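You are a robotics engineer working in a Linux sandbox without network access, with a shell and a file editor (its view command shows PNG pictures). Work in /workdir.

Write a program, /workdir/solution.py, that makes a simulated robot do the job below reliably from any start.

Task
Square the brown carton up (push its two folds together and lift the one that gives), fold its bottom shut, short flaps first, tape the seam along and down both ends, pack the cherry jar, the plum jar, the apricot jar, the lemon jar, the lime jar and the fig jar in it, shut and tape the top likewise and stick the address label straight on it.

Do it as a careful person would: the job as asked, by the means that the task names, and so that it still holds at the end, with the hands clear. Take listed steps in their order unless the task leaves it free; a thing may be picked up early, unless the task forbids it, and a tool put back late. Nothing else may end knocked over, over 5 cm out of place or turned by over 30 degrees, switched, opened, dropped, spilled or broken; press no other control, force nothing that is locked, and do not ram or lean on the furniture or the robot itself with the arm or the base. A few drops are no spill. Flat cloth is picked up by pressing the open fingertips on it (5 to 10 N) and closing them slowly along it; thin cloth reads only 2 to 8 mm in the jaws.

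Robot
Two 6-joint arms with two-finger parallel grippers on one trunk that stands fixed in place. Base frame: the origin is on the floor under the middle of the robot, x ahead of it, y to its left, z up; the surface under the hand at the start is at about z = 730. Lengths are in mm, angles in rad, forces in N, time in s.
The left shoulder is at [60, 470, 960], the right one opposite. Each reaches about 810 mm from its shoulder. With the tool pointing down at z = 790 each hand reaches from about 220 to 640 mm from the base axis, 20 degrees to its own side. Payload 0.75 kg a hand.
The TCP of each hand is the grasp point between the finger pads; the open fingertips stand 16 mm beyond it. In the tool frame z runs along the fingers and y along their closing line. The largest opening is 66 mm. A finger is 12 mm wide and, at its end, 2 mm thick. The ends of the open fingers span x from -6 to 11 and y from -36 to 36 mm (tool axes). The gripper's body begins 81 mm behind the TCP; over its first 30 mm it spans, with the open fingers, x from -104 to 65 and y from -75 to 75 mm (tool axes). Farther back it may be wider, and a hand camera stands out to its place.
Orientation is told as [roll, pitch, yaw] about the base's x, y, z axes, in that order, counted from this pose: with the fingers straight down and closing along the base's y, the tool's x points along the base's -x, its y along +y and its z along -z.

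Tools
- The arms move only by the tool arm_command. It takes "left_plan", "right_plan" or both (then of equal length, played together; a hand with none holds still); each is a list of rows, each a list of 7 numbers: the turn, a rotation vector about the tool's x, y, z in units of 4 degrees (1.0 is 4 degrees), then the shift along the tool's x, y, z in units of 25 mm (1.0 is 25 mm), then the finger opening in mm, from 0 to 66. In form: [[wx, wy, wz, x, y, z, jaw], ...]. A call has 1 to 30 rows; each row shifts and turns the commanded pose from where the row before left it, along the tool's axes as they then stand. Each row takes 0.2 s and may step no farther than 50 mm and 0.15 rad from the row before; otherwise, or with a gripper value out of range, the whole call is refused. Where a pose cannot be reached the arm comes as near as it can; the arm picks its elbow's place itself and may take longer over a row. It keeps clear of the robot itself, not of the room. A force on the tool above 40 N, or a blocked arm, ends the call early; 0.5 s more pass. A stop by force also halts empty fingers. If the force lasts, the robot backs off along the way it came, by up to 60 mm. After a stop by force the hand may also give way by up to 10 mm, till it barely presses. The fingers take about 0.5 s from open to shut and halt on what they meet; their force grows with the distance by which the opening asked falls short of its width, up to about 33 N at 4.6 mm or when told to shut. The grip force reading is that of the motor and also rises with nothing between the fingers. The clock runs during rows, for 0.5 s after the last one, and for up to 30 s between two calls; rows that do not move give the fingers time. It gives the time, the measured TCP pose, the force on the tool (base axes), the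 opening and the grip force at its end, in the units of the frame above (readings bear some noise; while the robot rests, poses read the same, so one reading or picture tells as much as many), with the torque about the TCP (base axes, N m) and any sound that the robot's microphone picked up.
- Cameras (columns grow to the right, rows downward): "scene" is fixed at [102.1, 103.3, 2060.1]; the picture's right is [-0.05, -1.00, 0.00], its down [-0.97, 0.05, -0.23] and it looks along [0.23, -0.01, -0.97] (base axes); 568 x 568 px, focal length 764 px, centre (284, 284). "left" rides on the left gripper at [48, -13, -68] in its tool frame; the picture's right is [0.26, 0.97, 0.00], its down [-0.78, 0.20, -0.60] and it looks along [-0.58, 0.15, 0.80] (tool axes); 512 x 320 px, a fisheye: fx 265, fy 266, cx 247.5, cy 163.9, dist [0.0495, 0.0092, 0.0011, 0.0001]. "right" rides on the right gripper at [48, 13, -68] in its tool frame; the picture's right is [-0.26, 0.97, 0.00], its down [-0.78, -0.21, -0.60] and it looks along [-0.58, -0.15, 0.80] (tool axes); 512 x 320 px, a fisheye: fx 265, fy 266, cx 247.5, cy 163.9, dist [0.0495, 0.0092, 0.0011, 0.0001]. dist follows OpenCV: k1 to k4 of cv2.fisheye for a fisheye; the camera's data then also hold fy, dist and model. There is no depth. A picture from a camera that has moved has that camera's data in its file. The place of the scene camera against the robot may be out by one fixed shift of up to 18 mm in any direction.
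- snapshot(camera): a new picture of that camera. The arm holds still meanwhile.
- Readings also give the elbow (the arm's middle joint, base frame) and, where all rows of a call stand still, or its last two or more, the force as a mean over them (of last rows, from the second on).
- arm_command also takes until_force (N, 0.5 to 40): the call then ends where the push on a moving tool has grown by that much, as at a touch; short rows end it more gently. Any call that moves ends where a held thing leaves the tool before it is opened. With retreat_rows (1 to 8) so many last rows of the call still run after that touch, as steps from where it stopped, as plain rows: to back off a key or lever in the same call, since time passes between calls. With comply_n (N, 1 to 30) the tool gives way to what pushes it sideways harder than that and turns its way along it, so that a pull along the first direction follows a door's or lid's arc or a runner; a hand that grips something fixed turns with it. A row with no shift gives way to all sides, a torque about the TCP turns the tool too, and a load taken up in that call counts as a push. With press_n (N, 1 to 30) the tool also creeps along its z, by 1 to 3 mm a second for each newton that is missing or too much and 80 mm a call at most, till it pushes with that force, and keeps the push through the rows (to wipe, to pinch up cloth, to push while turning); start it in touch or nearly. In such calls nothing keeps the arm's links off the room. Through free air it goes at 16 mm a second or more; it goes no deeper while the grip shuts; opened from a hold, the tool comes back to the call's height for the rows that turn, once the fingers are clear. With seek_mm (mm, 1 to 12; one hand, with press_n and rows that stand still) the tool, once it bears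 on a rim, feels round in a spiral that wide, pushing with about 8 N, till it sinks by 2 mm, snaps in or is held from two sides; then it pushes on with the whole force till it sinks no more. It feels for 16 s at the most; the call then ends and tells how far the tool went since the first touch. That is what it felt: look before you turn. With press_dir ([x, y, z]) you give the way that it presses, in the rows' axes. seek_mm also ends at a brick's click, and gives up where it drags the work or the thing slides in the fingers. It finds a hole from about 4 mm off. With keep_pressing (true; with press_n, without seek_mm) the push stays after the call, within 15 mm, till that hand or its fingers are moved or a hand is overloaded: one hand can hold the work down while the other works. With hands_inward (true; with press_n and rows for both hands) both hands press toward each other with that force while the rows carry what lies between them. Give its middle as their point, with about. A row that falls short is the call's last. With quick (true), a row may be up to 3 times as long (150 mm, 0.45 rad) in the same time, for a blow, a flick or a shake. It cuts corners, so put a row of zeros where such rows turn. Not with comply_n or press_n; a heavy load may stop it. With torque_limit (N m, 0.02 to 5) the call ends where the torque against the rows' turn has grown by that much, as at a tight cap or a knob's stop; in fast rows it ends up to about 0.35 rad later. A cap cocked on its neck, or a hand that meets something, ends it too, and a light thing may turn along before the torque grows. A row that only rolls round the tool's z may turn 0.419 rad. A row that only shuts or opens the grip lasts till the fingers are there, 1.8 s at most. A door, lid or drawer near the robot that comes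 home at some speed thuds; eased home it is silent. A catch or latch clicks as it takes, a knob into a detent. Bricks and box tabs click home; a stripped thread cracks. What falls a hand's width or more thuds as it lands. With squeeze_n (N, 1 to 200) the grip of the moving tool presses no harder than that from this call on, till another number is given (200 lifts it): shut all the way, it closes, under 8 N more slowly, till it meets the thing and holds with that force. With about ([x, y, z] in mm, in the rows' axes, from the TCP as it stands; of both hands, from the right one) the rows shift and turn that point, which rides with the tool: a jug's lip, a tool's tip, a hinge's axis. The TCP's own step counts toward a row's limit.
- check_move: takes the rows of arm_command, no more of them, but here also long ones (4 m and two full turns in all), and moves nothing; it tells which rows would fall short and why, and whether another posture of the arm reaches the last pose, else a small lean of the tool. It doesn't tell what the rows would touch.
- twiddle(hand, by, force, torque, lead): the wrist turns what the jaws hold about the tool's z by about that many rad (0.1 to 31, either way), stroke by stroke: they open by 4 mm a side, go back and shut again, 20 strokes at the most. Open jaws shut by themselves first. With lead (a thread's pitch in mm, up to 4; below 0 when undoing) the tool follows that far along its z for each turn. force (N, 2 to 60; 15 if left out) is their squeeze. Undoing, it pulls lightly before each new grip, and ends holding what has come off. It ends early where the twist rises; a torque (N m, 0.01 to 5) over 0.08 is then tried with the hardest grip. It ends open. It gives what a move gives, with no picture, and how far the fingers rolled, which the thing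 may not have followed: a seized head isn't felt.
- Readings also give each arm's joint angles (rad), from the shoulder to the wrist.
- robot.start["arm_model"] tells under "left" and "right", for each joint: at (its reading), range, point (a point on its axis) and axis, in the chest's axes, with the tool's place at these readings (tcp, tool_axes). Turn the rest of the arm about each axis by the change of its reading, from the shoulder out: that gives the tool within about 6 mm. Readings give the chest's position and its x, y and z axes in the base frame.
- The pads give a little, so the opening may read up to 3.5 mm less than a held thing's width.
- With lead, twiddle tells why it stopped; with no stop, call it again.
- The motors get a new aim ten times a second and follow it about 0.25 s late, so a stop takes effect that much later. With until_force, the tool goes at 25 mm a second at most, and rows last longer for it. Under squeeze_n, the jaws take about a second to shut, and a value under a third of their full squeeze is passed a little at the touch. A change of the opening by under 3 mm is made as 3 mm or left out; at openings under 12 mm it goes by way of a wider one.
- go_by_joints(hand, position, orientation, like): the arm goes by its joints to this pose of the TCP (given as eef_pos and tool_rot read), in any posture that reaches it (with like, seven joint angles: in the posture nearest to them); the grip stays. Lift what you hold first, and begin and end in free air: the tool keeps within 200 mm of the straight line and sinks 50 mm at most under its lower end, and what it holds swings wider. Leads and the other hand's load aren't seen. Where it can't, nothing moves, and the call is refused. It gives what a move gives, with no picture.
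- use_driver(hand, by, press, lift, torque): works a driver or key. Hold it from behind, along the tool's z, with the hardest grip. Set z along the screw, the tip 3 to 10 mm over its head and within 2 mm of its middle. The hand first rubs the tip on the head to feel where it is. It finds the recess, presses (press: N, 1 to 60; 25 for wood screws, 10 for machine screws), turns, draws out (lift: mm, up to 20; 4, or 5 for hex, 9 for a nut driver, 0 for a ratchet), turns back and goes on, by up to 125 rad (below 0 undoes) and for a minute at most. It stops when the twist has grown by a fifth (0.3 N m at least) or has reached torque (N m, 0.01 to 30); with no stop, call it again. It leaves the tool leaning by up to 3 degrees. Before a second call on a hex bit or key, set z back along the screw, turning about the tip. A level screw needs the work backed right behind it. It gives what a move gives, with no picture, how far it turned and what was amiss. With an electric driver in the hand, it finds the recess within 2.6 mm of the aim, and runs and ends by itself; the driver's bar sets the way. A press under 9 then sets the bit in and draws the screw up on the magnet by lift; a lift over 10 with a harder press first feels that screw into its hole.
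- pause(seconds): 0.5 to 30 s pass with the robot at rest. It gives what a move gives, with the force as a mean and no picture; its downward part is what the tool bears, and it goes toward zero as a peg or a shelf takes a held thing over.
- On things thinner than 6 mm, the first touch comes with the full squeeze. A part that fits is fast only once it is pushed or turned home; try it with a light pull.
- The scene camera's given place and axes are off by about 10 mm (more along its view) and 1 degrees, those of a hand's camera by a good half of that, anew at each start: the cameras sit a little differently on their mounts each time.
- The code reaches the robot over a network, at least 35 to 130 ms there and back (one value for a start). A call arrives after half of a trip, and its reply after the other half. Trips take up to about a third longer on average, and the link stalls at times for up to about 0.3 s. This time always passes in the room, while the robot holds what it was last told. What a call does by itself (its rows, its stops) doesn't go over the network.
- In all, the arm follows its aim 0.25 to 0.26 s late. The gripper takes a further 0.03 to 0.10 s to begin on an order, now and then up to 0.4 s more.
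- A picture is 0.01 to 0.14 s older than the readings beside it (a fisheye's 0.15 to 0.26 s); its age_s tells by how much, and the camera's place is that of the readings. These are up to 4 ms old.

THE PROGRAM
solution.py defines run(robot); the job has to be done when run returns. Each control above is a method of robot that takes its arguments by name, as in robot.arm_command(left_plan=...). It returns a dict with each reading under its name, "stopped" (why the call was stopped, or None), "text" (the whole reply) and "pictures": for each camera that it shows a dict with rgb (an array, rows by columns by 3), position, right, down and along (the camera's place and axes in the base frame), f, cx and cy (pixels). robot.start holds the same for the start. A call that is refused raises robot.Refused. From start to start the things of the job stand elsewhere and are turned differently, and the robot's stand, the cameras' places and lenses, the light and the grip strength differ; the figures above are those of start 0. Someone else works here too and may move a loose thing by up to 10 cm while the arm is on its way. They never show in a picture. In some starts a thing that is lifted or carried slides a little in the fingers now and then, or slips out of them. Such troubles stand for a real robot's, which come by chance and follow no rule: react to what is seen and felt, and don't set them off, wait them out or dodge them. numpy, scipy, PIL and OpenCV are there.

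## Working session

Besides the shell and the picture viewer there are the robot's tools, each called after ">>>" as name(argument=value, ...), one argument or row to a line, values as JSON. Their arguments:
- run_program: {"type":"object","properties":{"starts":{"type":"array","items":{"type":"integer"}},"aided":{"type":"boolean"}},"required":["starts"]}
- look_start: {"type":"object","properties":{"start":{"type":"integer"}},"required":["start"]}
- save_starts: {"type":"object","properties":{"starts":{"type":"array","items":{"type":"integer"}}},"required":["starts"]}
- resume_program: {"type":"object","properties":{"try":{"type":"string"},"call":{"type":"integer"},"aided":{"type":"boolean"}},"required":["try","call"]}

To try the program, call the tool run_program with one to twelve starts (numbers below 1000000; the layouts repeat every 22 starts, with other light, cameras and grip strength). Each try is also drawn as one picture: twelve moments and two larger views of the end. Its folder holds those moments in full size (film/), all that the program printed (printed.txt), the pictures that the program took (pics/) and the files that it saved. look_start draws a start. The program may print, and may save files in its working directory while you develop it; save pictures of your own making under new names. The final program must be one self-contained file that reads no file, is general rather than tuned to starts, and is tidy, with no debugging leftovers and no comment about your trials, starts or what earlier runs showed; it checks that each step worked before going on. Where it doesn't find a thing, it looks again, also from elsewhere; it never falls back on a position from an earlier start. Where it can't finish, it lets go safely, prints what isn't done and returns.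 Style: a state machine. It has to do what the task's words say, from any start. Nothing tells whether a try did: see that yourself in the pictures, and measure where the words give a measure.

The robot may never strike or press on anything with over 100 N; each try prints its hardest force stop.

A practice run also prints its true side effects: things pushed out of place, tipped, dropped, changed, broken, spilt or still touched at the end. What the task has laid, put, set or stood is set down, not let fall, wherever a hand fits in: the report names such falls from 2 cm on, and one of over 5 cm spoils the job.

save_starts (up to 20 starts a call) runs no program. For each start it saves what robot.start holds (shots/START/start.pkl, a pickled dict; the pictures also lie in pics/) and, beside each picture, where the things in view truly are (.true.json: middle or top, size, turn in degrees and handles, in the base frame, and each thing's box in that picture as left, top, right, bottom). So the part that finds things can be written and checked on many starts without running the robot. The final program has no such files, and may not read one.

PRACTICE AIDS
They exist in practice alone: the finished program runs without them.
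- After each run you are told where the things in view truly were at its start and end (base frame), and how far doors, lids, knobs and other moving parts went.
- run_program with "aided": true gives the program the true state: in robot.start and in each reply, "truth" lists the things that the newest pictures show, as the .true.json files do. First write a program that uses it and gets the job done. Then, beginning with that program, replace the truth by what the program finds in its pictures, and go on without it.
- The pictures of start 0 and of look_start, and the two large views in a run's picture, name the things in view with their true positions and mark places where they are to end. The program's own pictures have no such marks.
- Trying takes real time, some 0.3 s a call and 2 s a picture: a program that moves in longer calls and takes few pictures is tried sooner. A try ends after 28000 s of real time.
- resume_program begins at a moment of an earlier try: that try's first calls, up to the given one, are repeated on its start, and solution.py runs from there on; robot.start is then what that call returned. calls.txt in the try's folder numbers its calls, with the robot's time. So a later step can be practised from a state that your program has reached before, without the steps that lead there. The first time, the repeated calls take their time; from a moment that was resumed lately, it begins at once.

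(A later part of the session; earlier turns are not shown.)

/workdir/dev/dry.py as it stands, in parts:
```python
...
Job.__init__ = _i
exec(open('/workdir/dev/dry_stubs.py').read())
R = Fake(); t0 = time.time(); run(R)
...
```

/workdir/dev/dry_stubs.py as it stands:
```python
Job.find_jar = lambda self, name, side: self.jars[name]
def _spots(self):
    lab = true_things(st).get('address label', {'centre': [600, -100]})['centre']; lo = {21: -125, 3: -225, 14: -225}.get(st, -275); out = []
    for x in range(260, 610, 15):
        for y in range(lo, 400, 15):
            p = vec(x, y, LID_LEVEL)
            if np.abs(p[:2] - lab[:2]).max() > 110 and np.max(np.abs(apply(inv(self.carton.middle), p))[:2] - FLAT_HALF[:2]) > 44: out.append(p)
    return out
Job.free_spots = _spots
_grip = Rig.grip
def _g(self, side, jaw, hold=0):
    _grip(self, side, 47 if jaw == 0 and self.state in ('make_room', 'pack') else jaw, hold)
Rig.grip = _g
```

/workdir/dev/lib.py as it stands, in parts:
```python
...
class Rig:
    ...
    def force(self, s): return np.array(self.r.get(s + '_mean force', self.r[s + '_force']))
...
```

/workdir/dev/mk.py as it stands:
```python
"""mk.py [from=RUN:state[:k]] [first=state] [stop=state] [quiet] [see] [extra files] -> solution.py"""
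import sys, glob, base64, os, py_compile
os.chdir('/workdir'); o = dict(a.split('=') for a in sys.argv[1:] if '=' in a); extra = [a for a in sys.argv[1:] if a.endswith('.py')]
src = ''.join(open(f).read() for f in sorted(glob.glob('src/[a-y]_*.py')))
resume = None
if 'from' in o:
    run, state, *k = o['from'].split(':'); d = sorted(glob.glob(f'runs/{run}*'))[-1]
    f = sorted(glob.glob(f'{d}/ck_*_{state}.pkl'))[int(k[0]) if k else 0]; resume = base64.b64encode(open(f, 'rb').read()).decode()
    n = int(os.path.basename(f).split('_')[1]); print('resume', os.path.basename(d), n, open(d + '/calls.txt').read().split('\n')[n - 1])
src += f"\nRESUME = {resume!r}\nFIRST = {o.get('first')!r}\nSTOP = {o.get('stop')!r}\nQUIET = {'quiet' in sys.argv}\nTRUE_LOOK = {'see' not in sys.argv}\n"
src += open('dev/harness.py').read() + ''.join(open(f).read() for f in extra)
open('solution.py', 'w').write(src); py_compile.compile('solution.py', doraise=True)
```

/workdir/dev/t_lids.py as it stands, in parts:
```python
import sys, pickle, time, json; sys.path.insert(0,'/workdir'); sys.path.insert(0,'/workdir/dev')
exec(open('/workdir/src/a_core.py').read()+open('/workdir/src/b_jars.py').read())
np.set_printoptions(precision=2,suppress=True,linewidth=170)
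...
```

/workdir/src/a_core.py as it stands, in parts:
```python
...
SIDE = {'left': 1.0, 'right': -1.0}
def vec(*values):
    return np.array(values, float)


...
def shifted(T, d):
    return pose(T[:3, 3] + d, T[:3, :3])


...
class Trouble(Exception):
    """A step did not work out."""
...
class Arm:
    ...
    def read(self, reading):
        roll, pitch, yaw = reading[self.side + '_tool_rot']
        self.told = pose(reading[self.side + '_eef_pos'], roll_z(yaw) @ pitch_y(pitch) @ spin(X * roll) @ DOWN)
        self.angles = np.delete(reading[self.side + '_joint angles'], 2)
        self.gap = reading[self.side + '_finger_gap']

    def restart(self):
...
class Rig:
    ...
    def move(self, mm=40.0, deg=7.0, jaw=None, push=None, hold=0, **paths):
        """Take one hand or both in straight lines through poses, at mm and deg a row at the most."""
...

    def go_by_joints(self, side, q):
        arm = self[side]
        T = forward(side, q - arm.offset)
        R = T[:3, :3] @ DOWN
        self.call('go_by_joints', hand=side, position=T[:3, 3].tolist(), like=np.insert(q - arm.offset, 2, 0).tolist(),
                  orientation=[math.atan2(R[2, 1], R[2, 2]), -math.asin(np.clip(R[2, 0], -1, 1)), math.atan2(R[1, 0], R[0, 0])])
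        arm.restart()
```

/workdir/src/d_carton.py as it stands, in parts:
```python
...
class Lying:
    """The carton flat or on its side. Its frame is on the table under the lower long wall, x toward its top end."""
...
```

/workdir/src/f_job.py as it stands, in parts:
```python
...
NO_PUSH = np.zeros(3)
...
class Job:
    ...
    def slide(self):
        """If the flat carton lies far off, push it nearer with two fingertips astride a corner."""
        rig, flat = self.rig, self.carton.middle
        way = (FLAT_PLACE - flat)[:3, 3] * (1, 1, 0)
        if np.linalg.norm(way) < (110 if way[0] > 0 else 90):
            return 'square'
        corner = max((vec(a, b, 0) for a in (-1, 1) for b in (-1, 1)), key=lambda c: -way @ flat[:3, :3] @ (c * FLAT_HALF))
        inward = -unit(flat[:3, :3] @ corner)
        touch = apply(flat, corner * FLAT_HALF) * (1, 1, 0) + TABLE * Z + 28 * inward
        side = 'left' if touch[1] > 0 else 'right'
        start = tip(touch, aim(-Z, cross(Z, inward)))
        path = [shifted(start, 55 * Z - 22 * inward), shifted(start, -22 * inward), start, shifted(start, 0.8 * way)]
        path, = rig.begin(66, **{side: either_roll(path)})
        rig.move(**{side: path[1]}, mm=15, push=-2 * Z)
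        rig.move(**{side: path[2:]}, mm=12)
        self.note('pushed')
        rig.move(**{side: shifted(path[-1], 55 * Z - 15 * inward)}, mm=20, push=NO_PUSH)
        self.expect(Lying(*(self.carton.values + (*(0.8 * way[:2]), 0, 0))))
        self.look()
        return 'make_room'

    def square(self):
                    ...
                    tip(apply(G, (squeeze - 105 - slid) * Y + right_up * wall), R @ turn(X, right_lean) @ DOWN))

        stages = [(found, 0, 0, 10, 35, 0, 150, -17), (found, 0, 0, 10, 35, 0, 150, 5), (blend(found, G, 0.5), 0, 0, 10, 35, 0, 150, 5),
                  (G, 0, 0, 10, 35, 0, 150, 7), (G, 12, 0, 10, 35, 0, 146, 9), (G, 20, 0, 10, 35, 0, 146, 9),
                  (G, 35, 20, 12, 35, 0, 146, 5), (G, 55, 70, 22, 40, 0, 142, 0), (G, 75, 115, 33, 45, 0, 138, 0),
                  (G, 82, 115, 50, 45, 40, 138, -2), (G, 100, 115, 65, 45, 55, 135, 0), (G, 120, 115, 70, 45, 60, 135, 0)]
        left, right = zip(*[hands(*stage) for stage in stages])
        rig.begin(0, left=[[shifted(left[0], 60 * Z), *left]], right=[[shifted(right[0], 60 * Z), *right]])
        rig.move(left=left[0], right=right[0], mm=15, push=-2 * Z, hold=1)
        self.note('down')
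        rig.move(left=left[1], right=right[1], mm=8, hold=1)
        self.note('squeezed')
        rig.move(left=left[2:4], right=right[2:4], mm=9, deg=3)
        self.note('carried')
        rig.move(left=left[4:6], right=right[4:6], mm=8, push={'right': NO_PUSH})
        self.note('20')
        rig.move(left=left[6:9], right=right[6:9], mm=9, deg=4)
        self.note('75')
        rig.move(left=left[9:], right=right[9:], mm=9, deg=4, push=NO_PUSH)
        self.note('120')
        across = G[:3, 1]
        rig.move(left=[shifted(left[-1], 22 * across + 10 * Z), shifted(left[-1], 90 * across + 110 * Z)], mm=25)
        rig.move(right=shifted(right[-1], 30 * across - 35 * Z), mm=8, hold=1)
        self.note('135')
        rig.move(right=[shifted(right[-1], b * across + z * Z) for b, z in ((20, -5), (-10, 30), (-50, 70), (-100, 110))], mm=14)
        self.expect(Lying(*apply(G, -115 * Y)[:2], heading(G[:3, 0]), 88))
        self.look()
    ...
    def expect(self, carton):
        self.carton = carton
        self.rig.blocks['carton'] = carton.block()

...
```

>>> resume_program(
  try="042_start0",
  call=41,
  aided=true,
)

```text
start 0: the program ran to its end; ended at 77 s after 17 calls; force stops 0; side effects: pc carton right is still touched; pc carton left is still touched; picture: runs/044_start0/film.png
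truly, at the start (base frame, mm): cherry jar middle [352.0, -91.0, 753.0], turned 42.0 degrees; brown carton inside top [357.0, 255.0, 808.0], turned -90.0 degrees; plum jar middle [296.0, -181.0, 753.0], turned 144.0 degrees; apricot jar middle [512.0, -121.0, 753.0], turned -179.0 degrees; lemon jar middle [577.0, 97.0, 753.0], turned -28.0 degrees; lime jar middle [504.0, -38.0, 753.0], turned -81.0 degrees; fig jar middle [438.0, -191.0, 753.0], turned 176.0 degrees; address label middle [624.0, -114.0, 805.0], turned -76.0 degrees; brown carton back wall middle [406.0, 105.0, 741.0], turned to 178.0 degrees (shut 90.0, open 0.0); brown carton back bottom flap middle [312.0, 105.0, 741.0], turned to 0.0 degrees (shut 90.0, open 0.0); brown carton right wall middle [406.0, 75.0, 734.0], turned to 2.0 degrees (shut 90.0, open 0.0); brown carton right bottom flap middle [316.0, 75.0, 734.0], turned to -0.0 degrees (shut 90.0, open 0.0); brown carton back top flap middle [500.0, 105.0, 741.0], turned to 0.0 degrees (shut 90.0, open 0.0); brown carton left wall middle [407.0, 285.0, 738.0], turned to 2.0 degrees (shut 90.0, open 0.0); brown carton front bottom flap middle [313.0, 255.0, 732.0], turned to 0.0 degrees (shut 90.0, open 0.0); brown carton left bottom flap middle [317.0, 285.0, 738.0], turned to 0.0 degrees (shut 90.0, open 0.0)
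truly, at the end (base frame, mm): brown carton middle [409.0, 256.0, 732.0], turned -90.0 degrees; cherry jar middle [281.0, -117.0, 753.0], turned 42.0 degrees; brown carton inside top [359.0, 256.0, 808.0], turned -90.0 degrees; plum jar middle [296.0, -181.0, 753.0], turned 144.0 degrees; apricot jar middle [512.0, -121.0, 753.0], turned -179.0 degrees; lemon jar middle [577.0, 97.0, 753.0], turned -28.0 degrees; lime jar middle [504.0, -38.0, 753.0], turned -81.0 degrees; fig jar middle [438.0, -191.0, 753.0], turned 176.0 degrees; address label middle [624.0, -114.0, 805.0], turned -76.0 degrees; brown carton left wall middle [409.0, 286.0, 738.0], turned to 2.0 degrees (shut 90.0, open 0.0); brown carton right wall middle [409.0, 76.0, 734.0], turned to 2.0 degrees (shut 90.0, open 0.0); red tape gun middle [409.0, 472.0, 759.0], turned -2.0 degrees; brown carton back wall middle [409.0, 106.0, 741.0], turned to 178.0 degrees (shut 90.0, open 0.0); brown carton left top flap middle [499.0, 286.0, 738.0], turned to 0.0 degrees (shut 90.0, open 0.0); brown carton left bottom flap middle [319.0, 286.0, 738.0], turned to 0.0 degrees (shut 90.0, open 0.0); brown carton right bottom flap middle [319.0, 76.0, 734.0], turned to -0.0 degrees (shut 90.0, open 0.0)
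truly, parts that move: brown carton back wall turns from 90 (shut) to 0 (open) degrees: 178 at the start, 178 to 178 on the way, 178 at the end; brown carton back bottom flap turns from 90 (shut) to 0 (open) degrees: 0 at the start, 0 to 0 on the way, 0 at the end; brown carton right wall turns from 90 (shut) to 0 (open) degrees: 2 at the start, 2 to 2 on the way, 2 at the end; brown carton right bottom flap turns from 90 (shut) to 0 (open) degrees: -0 at the start, -0 to -0 on the way, -0 at the end; brown carton back top flap turns from 90 (shut) to 0 (open) degrees: 0 at the start, 0 to 0 on the way, 0 at the end; brown carton left wall turns from 90 (shut) to 0 (open) degrees: 2 at the start, 2 to 2 on the way, 2 at the end; brown carton front bottom flap turns from 90 (shut) to 0 (open) degrees: 0 at the start, 0 to 0 on the way, 0 at the end; brown carton left bottom flap turns from 90 (shut) to 0 (open) degrees: 0 at the start, 0 to 0 on the way, 0 at the end
probe @41
  [66] z12 L e[-3,1,1] 0d F[2,0,3] g0 R e[2,2,4] 1d F[-3,-5,3] g0 L[408,259,0,2] t[-0.01,1.0,0.0]
      lag [ 0.34  1.42 -0.66 -0.43 -0.08  0.49] [-1.  1.  1.  1. -1. -1.]
  [67] z6 L e[-5,1,-1] 0d F[0,1,3] g0 R e[2,2,6] 1d F[-3,-3,3] g0 L[408,259,0,2] t[-0.01,1.0,0.0]
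      lag [ 0.34  1.19 -0.76 -0.43 -0.13  0.51] [-1.    1.    0.86  1.   -1.   -1.  ]
  [68] z2 L e[-5,1,0] 1d F[-2,1,3] g0 R e[2,2,5] 1d F[-3,-3,3] g0 L[408,259,0,2] t[-0.01,1.0,0.0]
      lag [ 0.34  1.28 -0.88 -0.38 -0.32  0.46] [-1.    1.    0.71  1.   -1.   -1.  ]
  [69] z0 L e[-5,1,1] 1d F[-8,5,10] g0 R e[2,2,5] 1d F[-2,-3,3] g0 L[408,259,0,2] t[-0.01,1.0,0.0]
      lag [ 0.34  1.49 -0.83 -0.24 -0.5   0.29] [-1.    1.    0.61  1.   -1.   -1.  ]
  [70] z-3 L e[-5,1,4] 1d F[-13,5,20] g0 R e[2,2,5] 1d F[-3,-5,2] g0 L[408,259,0,2] t[-0.01,1.0,0.0]
      lag [ 0.34  1.87 -0.95 -0.13 -0.93  0.02] [-1.    1.    0.45  1.   -1.   -1.  ]
  [71] sq-10 L e[-2,-2,3] 1d F[-2,0,1] g0 R e[3,2,5] 1d F[-4,-4,3] g0 L[408,259,0,2] t[-0.01,1.0,0.0]
      lag [ 0.63  0.78 -1.24 -1.05 -0.14  1.67] [ 1.    0.17 -0.54  0.43  0.03  1.  ]
  [72] sq-4 L e[0,-2,4] 1d F[-5,2,3] g0 R e[2,1,5] 1d F[-5,-4,2] g0 L[408,259,0,2] t[-0.01,1.0,0.0]
      lag [ 0.54  1.27 -1.09 -0.81 -0.21  1.36] [ 1.    0.59 -1.    0.44 -0.12  1.  ]
  [73] sq0 L e[0,1,3] 0d F[-6,6,6] g0 R e[4,-1,5] 1d F[-7,-11,6] g0 L[409,259,0,2] t[-0.01,1.0,0.0]
      lag [ 0.88  1.33 -1.09 -0.36 -0.13  1.19] [ 1.    0.89 -1.    0.42 -0.18  1.  ]
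  [74] sq3 L e[1,4,3] 0d F[-6,10,11] g0 R e[5,-3,4] 1d F[-8,-16,9] g0 L[409,260,0,2] t[-0.01,1.0,0.0]
      lag [ 1.35  1.51 -1.23 -0.26 -0.15  1.27] [ 1.    1.   -1.    0.39 -0.22  1.  ]
  [75] sq6 L e[1,7,3] 1d F[-9,14,13] g0 R e[6,-6,4] 1d F[-8,-18,10] g0 L[410,260,0,2] t[-0.01,1.0,0.0]
      lag [ 1.82  1.57 -1.26  0.01 -0.16  1.12] [ 1.    1.   -1.    0.35 -0.24  1.  ]
```

```bash
cd /workdir; python3 - <<'E'
s=open('src/a_core.py').read()
s=s.replace("        self.gap = reading[self.side + '_finger_gap']\n","        self.gap, self.force = reading[self.side + '_finger_gap'], vec(*reading[self.side + '_force'])\n")
s=s.replace('''    def go_by_joints(self''','''    def touch_down(self, *sides, reach=18):
        """Creep on downward till each hand feels something. Gives how far below its present aim each one met it."""
        free, met = {side: self[side].force[2] for side in sides}, {}
        for depth in np.arange(2.5, reach, 2.5):
            self.move(**{side: shifted(self[side].aimed, -2.5 * Z) for side in sides if side not in met}, hold=1)
            for side in sides:
                rise = self[side].force[2] - free[side]
                if rise > 5 and side not in met:
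                    met[side] = depth - min(rise / 3.3, 5)
            if len(met) == len(sides):
                return [met[side] for side in sides]
        raise Trouble('nothing was felt under the hand')

    def go_by_joints(self''')
open('src/a_core.py','w').write(s)
s=open('src/f_job.py').read()
s=s.replace('''        rig.move(left=left[0], right=right[0], mm=15, push=-2 * Z, hold=1)
''','''        rig.move(left=shifted(left[0], 6 * Z), right=shifted(right[0], 6 * Z), mm=15, hold=1)
        left, right = [[shifted(T, (5 - depth) * Z) for T in path] for path, depth in zip((left, right), rig.touch_down(*SIDE))]
''')
s=s.replace("mm=8, push={'right': NO_PUSH})","mm=8)").replace("rig.move(left=left[9:], right=right[9:], mm=9, deg=4, push=NO_PUSH)","rig.move(left=left[9:], right=right[9:], mm=9, deg=4)")
s=s.replace('''        rig.move(**{side: path[1]}, mm=15, push=-2 * Z)
        rig.move(**{side: path[2:]}, mm=12)
''','''        rig.move(**{side: shifted(path[1], 6 * Z)}, mm=15, hold=1)
        depth, = rig.touch_down(side)
        rig.move(**{side: [shifted(T, (6 - depth) * Z) for T in path[2:]]}, mm=12)
''').replace("mm=20, push=NO_PUSH)\n        self.expect(Lying(*(self","mm=20)\n        self.expect(Lying(*(self")
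open('src/f_job.py','w').write(s)
open('dev/dry_stubs.py','a').write("Rig.touch_down = lambda self, *sides, reach=0: [6] * len(sides)\n")
E
python3 dev/mk.py from=042:slide first=square stop=fetch_gun
```

```text
resume 042_start0 41 41 58.4 s snapshot
```

>>> resume_program(
  try="042_start0",
  call=41,
  aided=true,
)

```text
start 0: the program ran to its end; ended at 80 s after 15 calls; force stops 1, the hardest at 40 N; side effects: pc carton right is still touched; pc carton left is still touched; picture: runs/045_start0/film.png
truly, at the start (base frame, mm): cherry jar middle [352.0, -91.0, 753.0], turned 42.0 degrees; brown carton inside top [357.0, 255.0, 808.0], turned -90.0 degrees; plum jar middle [296.0, -181.0, 753.0], turned 144.0 degrees; apricot jar middle [512.0, -121.0, 753.0], turned -179.0 degrees; lemon jar middle [577.0, 97.0, 753.0], turned -28.0 degrees; lime jar middle [504.0, -38.0, 753.0], turned -81.0 degrees; fig jar middle [438.0, -191.0, 753.0], turned 176.0 degrees; address label middle [624.0, -114.0, 805.0], turned -76.0 degrees; brown carton back wall middle [406.0, 105.0, 741.0], turned to 178.0 degrees (shut 90.0, open 0.0); brown carton back bottom flap middle [312.0, 105.0, 741.0], turned to 0.0 degrees (shut 90.0, open 0.0); brown carton right wall middle [406.0, 75.0, 734.0], turned to 2.0 degrees (shut 90.0, open 0.0); brown carton right bottom flap middle [316.0, 75.0, 734.0], turned to -0.0 degrees (shut 90.0, open 0.0); brown carton back top flap middle [500.0, 105.0, 741.0], turned to 0.0 degrees (shut 90.0, open 0.0); brown carton left wall middle [407.0, 285.0, 738.0], turned to 2.0 degrees (shut 90.0, open 0.0); brown carton front bottom flap middle [313.0, 255.0, 732.0], turned to 0.0 degrees (shut 90.0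, open 0.0); brown carton left bottom flap middle [317.0, 285.0, 738.0], turned to 0.0 degrees (shut 90.0, open 0.0)
truly, at the end (base frame, mm): cherry jar middle [281.0, -117.0, 753.0], turned 42.0 degrees; brown carton inside top [363.0, 270.0, 835.0], turned -102.0 degrees; plum jar middle [296.0, -181.0, 753.0], turned 144.0 degrees; apricot jar middle [512.0, -121.0, 753.0], turned -179.0 degrees; lemon jar middle [577.0, 97.0, 753.0], turned -28.0 degrees; lime jar middle [504.0, -38.0, 753.0], turned -81.0 degrees; fig jar middle [438.0, -191.0, 753.0], turned 176.0 degrees; address label middle [624.0, -114.0, 805.0], turned -76.0 degrees; brown carton left wall middle [414.0, 268.0, 759.0], turned to 2.0 degrees (shut 90.0, open 0.0); brown carton right wall middle [371.0, 70.0, 816.0], turned to 2.0 degrees (shut 90.0, open 0.0); brown carton left top flap middle [502.0, 250.0, 759.0], turned to 0.0 degrees (shut 90.0, open 0.0); brown carton back wall middle [378.0, 100.0, 814.0], turned to 178.0 degrees (shut 90.0, open 0.0); brown carton left bottom flap middle [326.0, 287.0, 759.0], turned to 0.0 degrees (shut 90.0, open 0.0); red tape gun middle [409.0, 472.0, 759.0], turned -2.0 degrees; brown carton right bottom flap middle [284.0, 89.0, 816.0], turned to -0.0 degrees (shut 90.0, open 0.0); brown carton front top flap middle [499.0, 219.0, 762.0], turned to 0.0 degrees (shut 90.0, open 0.0)
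truly, parts that move: brown carton back wall turns from 90 (shut) to 0 (open) degrees: 178 at the start, 178 to 178 on the way, 178 at the end; brown carton back bottom flap turns from 90 (shut) to 0 (open) degrees: 0 at the start, 0 to 0 on the way, 0 at the end; brown carton right wall turns from 90 (shut) to 0 (open) degrees: 2 at the start, 2 to 2 on the way, 2 at the end; brown carton right bottom flap turns from 90 (shut) to 0 (open) degrees: -0 at the start, -0 to -0 on the way, -0 at the end; brown carton back top flap turns from 90 (shut) to 0 (open) degrees: 0 at the start, 0 to 0 on the way, 0 at the end; brown carton left wall turns from 90 (shut) to 0 (open) degrees: 2 at the start, 2 to 2 on the way, 2 at the end; brown carton front bottom flap turns from 90 (shut) to 0 (open) degrees: 0 at the start, 0 to 0 on the way, 0 at the end; brown carton left bottom flap turns from 90 (shut) to 0 (open) degrees: 0 at the start, 0 to 0 on the way, 0 at the end
square @41
  [71] down L e[-4,-2,2] 0d F[-7,4,12] g0 R e[2,3,9] 1d F[-9,-11,11] g0 L[408,259,0,2] t[-0.01,1.0,0.0]
  [73] squeezed L e[1,4,1] 1d F[-4,11,5] g0 R e[7,-7,8] 1d F[-11,-25,18] g0 L[409,258,0,2] t[-0.01,1.0,-0.0]
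  [75] carried L e[2,7,1] 1d F[-5,9,3] g0 R e[24,-12,7] 2d F[7,-12,6] g0 L[412,268,-9,2] t[-0.01,1.0,0.0]
  [77] 20 L e[4,11,1] 1d F[-1,16,5] g0 R e[3,-17,-19] 3d F[-4,-19,-3] g0 L[408,272,-12,2] t[-0.07,1.0,0.0]
  note: ['stopped in row 11 (left hand): the force on the tool passed its limit at 40 N (the readings are from after the stop); the commanded pose is now the me']
TROUBLE a move was cut short: stopped in row 11 (left hand): the force on the tool passed its limit at 40 N (the readings are from after the stop); the commanded pose is now the measured one [1031, 380, 404]
  [80] at L e[0,0,1] 0d F[-1,0,7] g5 R e[0,0,1] 0d F[-7,-18,4] g0 L[408,239,-12,2] t[-0.29,0.96,0.01]
```

```bash
cd /workdir; for r in 009 010 011 012 013; do echo == $r; grep -v '^ *$' runs/${r}_start0/printed.txt | cut -c1-230 | head -22; done 2>/dev/null | head -110
```

```text
== 009
[22] start | L [401, 200, 1011] e[0, 0, 0] 0.0d F[1, -4, -7] g22
      roller [464, 170, 830] h 69 axis [-0.94, -0.16, -0.31] in tool [-172, -60, 65] [1, 21, 7] M [0.14, 0.03, 0.12]
[27] above | L [430, 164, 974] e[-2, 2, -8] 1.2d F[-1, 0, -8] g22 | R [305, 9, 744] e[5, 5, 17] 1.4d F[-6, -8, 16] g0
      roller [427, 136, 783] h 71 axis [-1.0, 0.02, -0.0] in tool [-171, -60, 66] [0, 21, 8] M [0.22, -0.18, 0.06]
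[29] above | L [431, 162, 970] e[-1, 1, 10] 1.0d F[0, 2, -2] g22
      roller [432, 128, 780] h 69 axis [-1.0, 0.01, -0.02] in tool [-171, -60, 67] [-1, 21, 8] M [0.19, 0.17, -0.06]
[31] down12 | L [432, 160, 960] e[0, -2, 12] 1.4d F[1, -1, -1] g22
      roller [434, 123, 771] h 69 axis [-1.0, 0.01, -0.02] in tool [-171, -59, 67] [0, 21, 8] M [0.2, 0.17, -0.09]
[32] down20 | L [432, 159, 953] e[0, -2, 12] 1.4d F[1, -1, -1] g22
      roller [434, 124, 763] h 69 axis [-1.0, 0.01, -0.02] in tool [-171, -61, 67] [0, 21, 8] M [0.19, 0.17, -0.05]
[34] down28 | L [432, 159, 945] e[0, -3, 12] 1.4d F[1, -1, -1] g22
      roller [434, 123, 755] h 69 axis [-1.0, 0.01, -0.02] in tool [-171, -60, 67] [0, 21, 8] M [0.16, 0.18, -0.07]
[35] down36 | L [433, 158, 943] e[1, -3, 18] 2.5d F[0, 1, 4] g22
      roller [435, 120, 754] h 68 axis [-1.0, -0.01, -0.02] in tool [-171, -60, 65] [1, 21, 7] M [-0.06, 0.39, -0.1]
[36] pull15 | L [434, 169, 940] e[2, -8, 16] 3.8d F[3, -6, 4] g22
      ft=-0 gun[433, 136, 903]y-88t91 inside[364, 257, 812]y-91t k=178 kb=0 kt=0 l=2 r=2 rb=0
      roller [436, 124, 753] h 66 axis [-1.0, 0.01, -0.02] in tool [-172, -58, 64] [0, 20, 7] M [-0.57, 0.03, 0.11]
[38] pull30 | L [434, 184, 940] e[2, -8, 16] 4.0d F[3, -6, 4] g22
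      ft=-0 gun[433, 150, 903]y-88t91 inside[364, 257, 812]y-91t k=178 kb=0 kt=0 l=2 r=2 rb=0
      roller [436, 136, 753] h 65 axis [-1.0, 0.01, -0.02] in tool [-173, -57, 64] [0, 20, 7] M [-0.6, -0.02, 0.13]
[40] pull60 | L [433, 214, 941] e[1, -8, 16] 4.2d F[3, -5, 4] g22
      gun[432, 180, 904]y-89t91 inside[364, 257, 812]y-91t k=178 kb=0 kt=0 l=2 lt=0 r=2 rb=0
== 010
[22] start | L [401, 200, 1011] e[0, 0, 0] 0.0d F[1, -4, -7] g22
      roller [464, 170, 830] h 69 axis [-0.94, -0.16, -0.31] in tool [-172, -60, 65] [1, 21, 7] M [0.14, 0.03, 0.12]
[27] above h80 | L [429, 131, 1002] e[-3, 4, 9] 0.9d F[-4, 5, -3] g22
      roller [431, 131, 808] h 80 axis [-1.0, 0.04, -0.02] in tool [-173, -60, 67] [-2, 21, 8] M [0.21, -0.15, 0.09]
  note: ['left hand out of reach, approached as far as the arm can: row 5 (row 5: the arm would meet the other arm; short by 4.0 mm and 0.0 rad)']
[30] down | L [433, 128, 952] e[0, 0, 0] 0.0d F[3, 1, 0] g22
      roller [435, 125, 758] h 78 axis [-1.0, -0.01, -0.02] in tool [-172, -61, 67] [-1, 21, 8] M [-0.06, 0.29, -0.03]
[33] pull | L [433, 183, 949] e[0, -5, -4] 0.9d F[2, -6, 1] g22
      ft=0 gun[432, 159, 903]y-84t91 k=178 kb=0 kt=0 l=2 lt=0 r=2 rb=0
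      roller [434, 181, 754] h 79 axis [-1.0, -0.01, -0.02] in tool [-172, -61, 66] [-1, 21, 8] M [-0.05, 0.01, 0.14]
[36] up | L [430, 188, 1025] e[-3, 0, -23] 3.4d F[0, -1, -8] g22
      fb=0 gun[428, 165, 978]y-94t89 inside[357, 255, 808]y-90t k=178 kb=0 kt=0 r=2 rb=0 rt=0
      roller [425, 193, 830] h 81 axis [-1.0, -0.02, 0.02] in tool [-173, -59, 65] [-1, 21, 8] M [0.19, -0.1, 0.06]
[38] above h35 | L [433, 282, 938] e[1, -4, 0] 1.7d F[1, 0, 0] g22
      roller [433, 154, 799] h 37 axis [-1.0, -0.01, 0.0] in tool [-167, -59, 68] [0, 22, 8] M [0.41, 0.16, -0.03]
[42] down | L [433, 280, 869] e[2, -3, 9] 2.6d F[-3, 1, 8] g22
      roller [432, 132, 753] h 28 axis [-1.0, 0.0, 0.0] in tool [-170, -44, 67] [-1, 22, 3] M [-0.81, 0.14, 0.03]
  note: ['left hand out of reach, approached as far as the arm can: row 9 (row 9: joint 4 at its end (1 is at the shoulder); short by 8.0 mm and 0.0 rad)']
[44] pull | L [434, 323, 867] e[0, 0, 0] 0.0d F[3, -3, 3] g22
      ft=0 gun[433, 277, 862]y-91t90 inside[357, 255, 808]y-90t k=178 kb=0 l=2 lt=0 r=2 rb=0
      roller [432, 174, 753] h 27 axis [-1.0, 0.01, 0.0] in tool [-171, -43, 66] [-1, 21, 3] M [-0.94, 0.08, 0.01]
[47] up | L [430, 323, 929] e[-4, 0, -18] 5.1d F[4, -1, -10] g22
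== 011
[22] start | L [401, 200, 1011] e[0, 0, 0] 0.0d F[1, -4, -7] g22
      roller [464, 170, 830] h 69 axis [-0.94, -0.16, -0.31] in tool [-172, -60, 65] [1, 21, 7] M [0.14, 0.03, 0.12]
[23] above h60 | L [520, 204, 1010] e[-3, 0, 7] 0.9d F[-6, 2, -4] g22
      roller [521, 140, 828] h 60 axis [-1.0, 0.02, -0.02] in tool [-171, -60, 66] [0, 21, 8] M [0.24, -0.16, 0.15]
[27] down | L [524, 200, 932] e[1, -4, 15] 2.1d F[0, 0, 2] g22
      roller [525, 129, 753] h 58 axis [-1.0, 0.01, -0.02] in tool [-170, -59, 66] [0, 21, 7] M [0.01, 0.27, -0.08]
[30] pull | L [526, 263, 927] e[3, -6, 10] 3.8d F[5, -4, 2] g22
      roller [525, 184, 753] h 55 axis [-1.0, 0.0, 0.0] in tool [-171, -55, 64] [0, 20, 6] M [-0.61, 0.2, 0.01]
  note: ['left hand out of reach, approached as far as the arm can: row 3 (row 3: joint 4 at its end (1 is at the shoulder); short by 8.0 mm and 0.105 rad)']
[34] above h60 | L [511, 266, 981] e[0, 0, 0] 0.0d F[5, -3, -7] g22
      roller [493, 202, 802] h 60 axis [-0.98, 0.2, 0.02] in tool [-171, -57, 64] [0, 21, 7] M [0.15, -0.21, 0.02]
  note: ['left hand out of reach, approached as far as the arm can: row 1 (row 1: joint 4 at its end (1 is at the shoulder); short by 6.0 mm and 0.087 rad)']
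[37] down | L [509, 265, 959] e[0, -2, 19] 2.1d F[1, 0, 0] g22
      roller [498, 200, 779] h 59 axis [-0.98, 0.19, -0.02] in tool [-171, -57, 65] [0, 21, 7] M [0.32, 0.05, -0.03]
  note: ['left hand out of reach, approached as far as the arm can: row 4 (row 4: joint 4 at its end (1 is at the shoulder); short by 7.0 mm and 0.017 rad)']
[38] pull | L [522, 263, 956] e[0, 0, 0] 0.0d F[-5, 2, -2] g22
      roller [509, 200, 776] h 60 axis [-0.98, 0.17, -0.0] in tool [-170, -58, 63] [1, 21, 7] M [0.16, -0.21, -0.03]
  note: ['left hand out of reach, approached as far as the arm can: row 1 (row 1: joint 4 at its end (1 is at the shoulder); short by 27.0 mm and 0.017 rad)']
== 012
[5] 0 | L [407, 364, 748] e[1, 9, 3] 0.9d F[-5, 13, 5] g0 | R [412, -8, 744] e[6, -8, 2] 0.6d F[-7, -18, 8] g0
      gun[409, 472, 759]y-2t0 inside[357, 254, 809]y-89t k=178 kt=0 l=2 lb=0 lt=0 r=2 rb=-0
[7] 12 | L [409, 360, 748] e[3, 8, 4] 1.1d F[-4, 12, 4] g0 | R [408, -12, 744] e[2, -19, -28] 3.1d F[-1, -11, -4] g0
      gun[409, 472, 759]y-2t0 inside[357, 252, 808]y-90t k=178 kt=0 l=2 lb=0 lt=0 r=2 rb=-0
[8] 20 | L [409, 360, 748] e[3, 8, 4] 0.8d F[-3, 14, 5] g0 | R [410, -10, 758] e[4, -23, -34] 3.7d F[-1, -16, -3] g0
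      gun[409, 472, 759]y-2t0 inside[358, 252, 808]y-90t k=173 kt=0 l=7 lb=0 lt=0 r=7 rb=-0
[10] 35 | L [409, 353, 748] e[3, 11, 4] 0.9d F[-5, 15, 6] g0 | R [413, -6, 804] e[7, -17, -22] 2.7d F[0, -13, -1] g0
      gun[409, 472, 759]y-2t0 inside[358, 242, 808]y-90t k=154 kt=0 l=26 lb=0 lt=0 r=26 rb=-0
[12] 55 | L [410, 314, 747] e[4, 10, 3] 1.1d F[-4, 13, 3] g0 | R [413, -7, 853] e[7, -5, -4] 0.8d F[4, -3, 5] g0
      ft=0 inside[360, 200, 808]y-90t k=129 kt=0 l=51 lb=0 lt=0 r=51 rb=-0
[14] 75 | L [410, 276, 744] e[4, 9, 2] 1.3d F[-5, 11, 3] g0 | R [413, 2, 878] e[7, -1, 5] 0.9d F[5, 0, 6] g0
      ft=0 inside[360, 159, 809]y-89t k=107 kt=0 l=73 lb=0 lt=0 r=73 rb=-0
[16] 82 | L [410, 265, 783] e[4, -2, 4] 0.5d F[2, 1, 1] g0 | R [412, 14, 884] e[6, -4, 7] 0.9d F[-4, -7, 4] g0
      ft=0 inside[360, 133, 828]y-90t k=87 kt=0 l=93 lb=0 lt=0 r=93 rb=-0
[18] 100 | L [406, 280, 793] e[0, -2, 3] 0.2d F[-3, 3, 2] g0 | R [411, 61, 883] e[5, -1, 10] 1.1d F[-5, -6, 4] g0
      inside[358, 146, 808]y-89t k=79 kb=0 kt=0 l=101 lb=0 lt=0 r=101 rb=-0
[20] 120 | L [406, 300, 790] e[0, -3, 3] 0.3d F[-5, 1, 3] g0 | R [410, 106, 868] e[4, 0, 11] 1.1d F[-6, -8, 5] g0
      inside[358, 146, 808]y-89t k=61 kb=0 kt=0 l=119 lb=0 lt=0 r=119 rb=-0
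[22] back | L [405, 286, 792] e[-1, -3, -2] 1.0d F[3, 0, -3] g0 | R [403, 61, 865] e[-3, 4, -8] 0.9d F[4, 7, 3] g0
      carton[401, 98, 732]y-91t0 inside[352, 99, 808]y-91t k=59 l=121 lb=0 lt=0 r=121 rb=-0 rt=-0
[25] released | L [403, 352, 794] e[-3, -6, 0] 1.0d F[-3, -2, 1] g0 | R [406, -25, 885] e[0, 7, 12] 1.2d F[1, 3, 10] g0
      carton[401, 98, 732]y-91t0 inside[352, 99, 809]y-91t k=93 kb=0 kt=0 l=87 r=87 rb=-0 rt=0
== 013
[35] free | L [300, 256, 1000] e[0, 6, 0] 0.7d F[-4, 3, -2] g0 | R [329, -205, 983] e[-1, -5, -17] 1.8d F[0, 0, -4] g0
      carton[400, 101, 732]y-90t0 inside[350, 101, 808]y-90t k=105 kb=0 l=75 lb=0 r=75 rb=-0
brown carton {'centre': [400.0, 101.0, 732.0], 'size': [210.0, 111.0, 4.0], 'yaw': -90.0, 'tilt': 0, 'foot_top_z': [730.0, 733.0]}
inside {'top': [350.0, 101.0, 808.0], 'size': [198.0, 138.0], 'yaw': -90.0}
left bottom flap {'centre': [310.0, 189.0, 807.0], 'handles': [[280.0, 182.0, 830.0]], 'axis': [0.0, -0.26, 0.96], 'pivot': [348.0, 188.0, 807.0], 'now': 0.0}
back bottom flap {'centre': [306.0, 62.0, 880.0], 'handles': [[276.0, 28.0, 880.0]], 'axis': [0.0, -1.0, 0.0], 'pivot': [344.0, 62.0, 880.0], 'now': 0.1}
left wall {'centre': [400.0, 188.0, 807.0], 'axis': [-1.0, 0.0, 0.0], 'pivot': [400.0, 167.0, 878.0], 'now': 74.7}
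back wall {'centre': [400.0, 62.0, 880.0], 'axis': [-1.0, 0.0, 0.0], 'pivot': [399.0, -43.0, 878.0], 'now': 105.3}
right bottom flap {'centre': [310.0, -25.0, 805.0], 'handles': [[280.0, -19.0, 782.0]], 'axis': [0.0, 0.26, -0.96], 'pivot': [348.0, -25.0, 805.0], 'now': -0.0}
right wall {'centre': [399.0, -25.0, 806.0], 'axis': [-1.0, 0.0, 0.0], 'pivot': [400.0, -4.0, 733.0], 'now': 74.7}
[38] flap 25 | L [291, 100, 876] e[4, 2, 6] 1.0d F[0, -2, 3] g0
      carton[412, 129, 734]y-97t2 fb=2 inside[360, 135, 809]y-97t k=124 kb=4 l=56 lb=0 r=56 rb=-1
[40] flap -20 | L [286, 106, 896] e[1, 8, -16] 2.4d F[1, 1, -5] g0
      carton[407, 135, 732]y-98t0 fb=1 inside[358, 142, 808]y-98t k=125 kb=2 l=55 lb=0 r=55 rb=-1
[42] flap 50 | L [304, 102, 854] e[2, 4, 3] 0.8d F[-2, 2, 2] g0
      carton[429, 156, 732]y-101t0 fb=1 inside[381, 166, 808]y-101t k=139 kb=2 l=41 lb=0 r=41 rb=-1
[44] flap -20 | L [286, 106, 896] e[1, 8, -16] 2.4d F[0, 0, -5] g0
      carton[429, 156, 732]y-101t0 fb=1 inside[381, 166, 808]y-101t k=137 kb=2 l=43 lb=0 r=43 rb=-1
[47] flap 90 | L [337, 105, 837] e[2, 7, 1] 1.1d F[-4, 6, 3] g0
      carton[460, 171, 732]y-103t0 fb=1 inside[411, 182, 808]y-103t k=147 kb=2 l=33 lb=0 r=33 rb=-1
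[50] flap -20 | L [279, 105, 897] e[1, 7, -15] 2.6d F[0, 0, -4] g0
```

```bash
cd /workdir; ls; wc -l src/*.py dev/*.py
```

```text
__pycache__
dev
pics
runs
shots
solution.py
src
start0
v
   448 src/a_core.py
   183 src/b_jars.py
   150 src/c_travel.py
    49 src/d_carton.py
    11 src/e_gun.py
   406 src/f_job.py
    71 dev/box.py
    45 dev/calfit.py
     7 dev/crop.py
    23 dev/dbg.py
    45 dev/design.py
    39 dev/dry.py
    14 dev/dry_stubs.py
    20 dev/e1.py
    29 dev/e10.py
    16 dev/e11.py
    16 dev/e12.py
    31 dev/e13.py
    25 dev/e14.py
    15 dev/e15.py
    13 dev/e16.py
    22 dev/e17.py
    17 dev/e18.py
    26 dev/e19.py
    19 dev/e2.py
    30 dev/e20.py
    33 dev/e21.py
    25 dev/e22.py
    16 dev/e23.py
    21 dev/e24.py
    22 dev/e25.py
    23 dev/e26.py
    19 dev/e3.py
    11 dev/e4.py
    18 dev/e5.py
    18 dev/e6.py
    16 dev/e7.py
     6 dev/e8.py
    24 dev/e9.py
    10 dev/f1.py
    26 dev/f2.py
    14 dev/fric.py
    29 dev/gun.py
   122 dev/harness.py
    21 dev/layouts.py
   179 dev/lib.py
    12 dev/mk.py
    25 dev/s1.py
    22 dev/s2.py
    15 dev/s3.py
    14 dev/s4.py
    15 dev/sheet.py
    15 dev/stiff.py
    15 dev/t_cal.py
    11 dev/t_cal2.py
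    15 dev/t_fing.py
    21 dev/t_lids.py
    21 dev/t_mod.py
    25 dev/tools.py
    15 dev/x1.py
  2664 total
```

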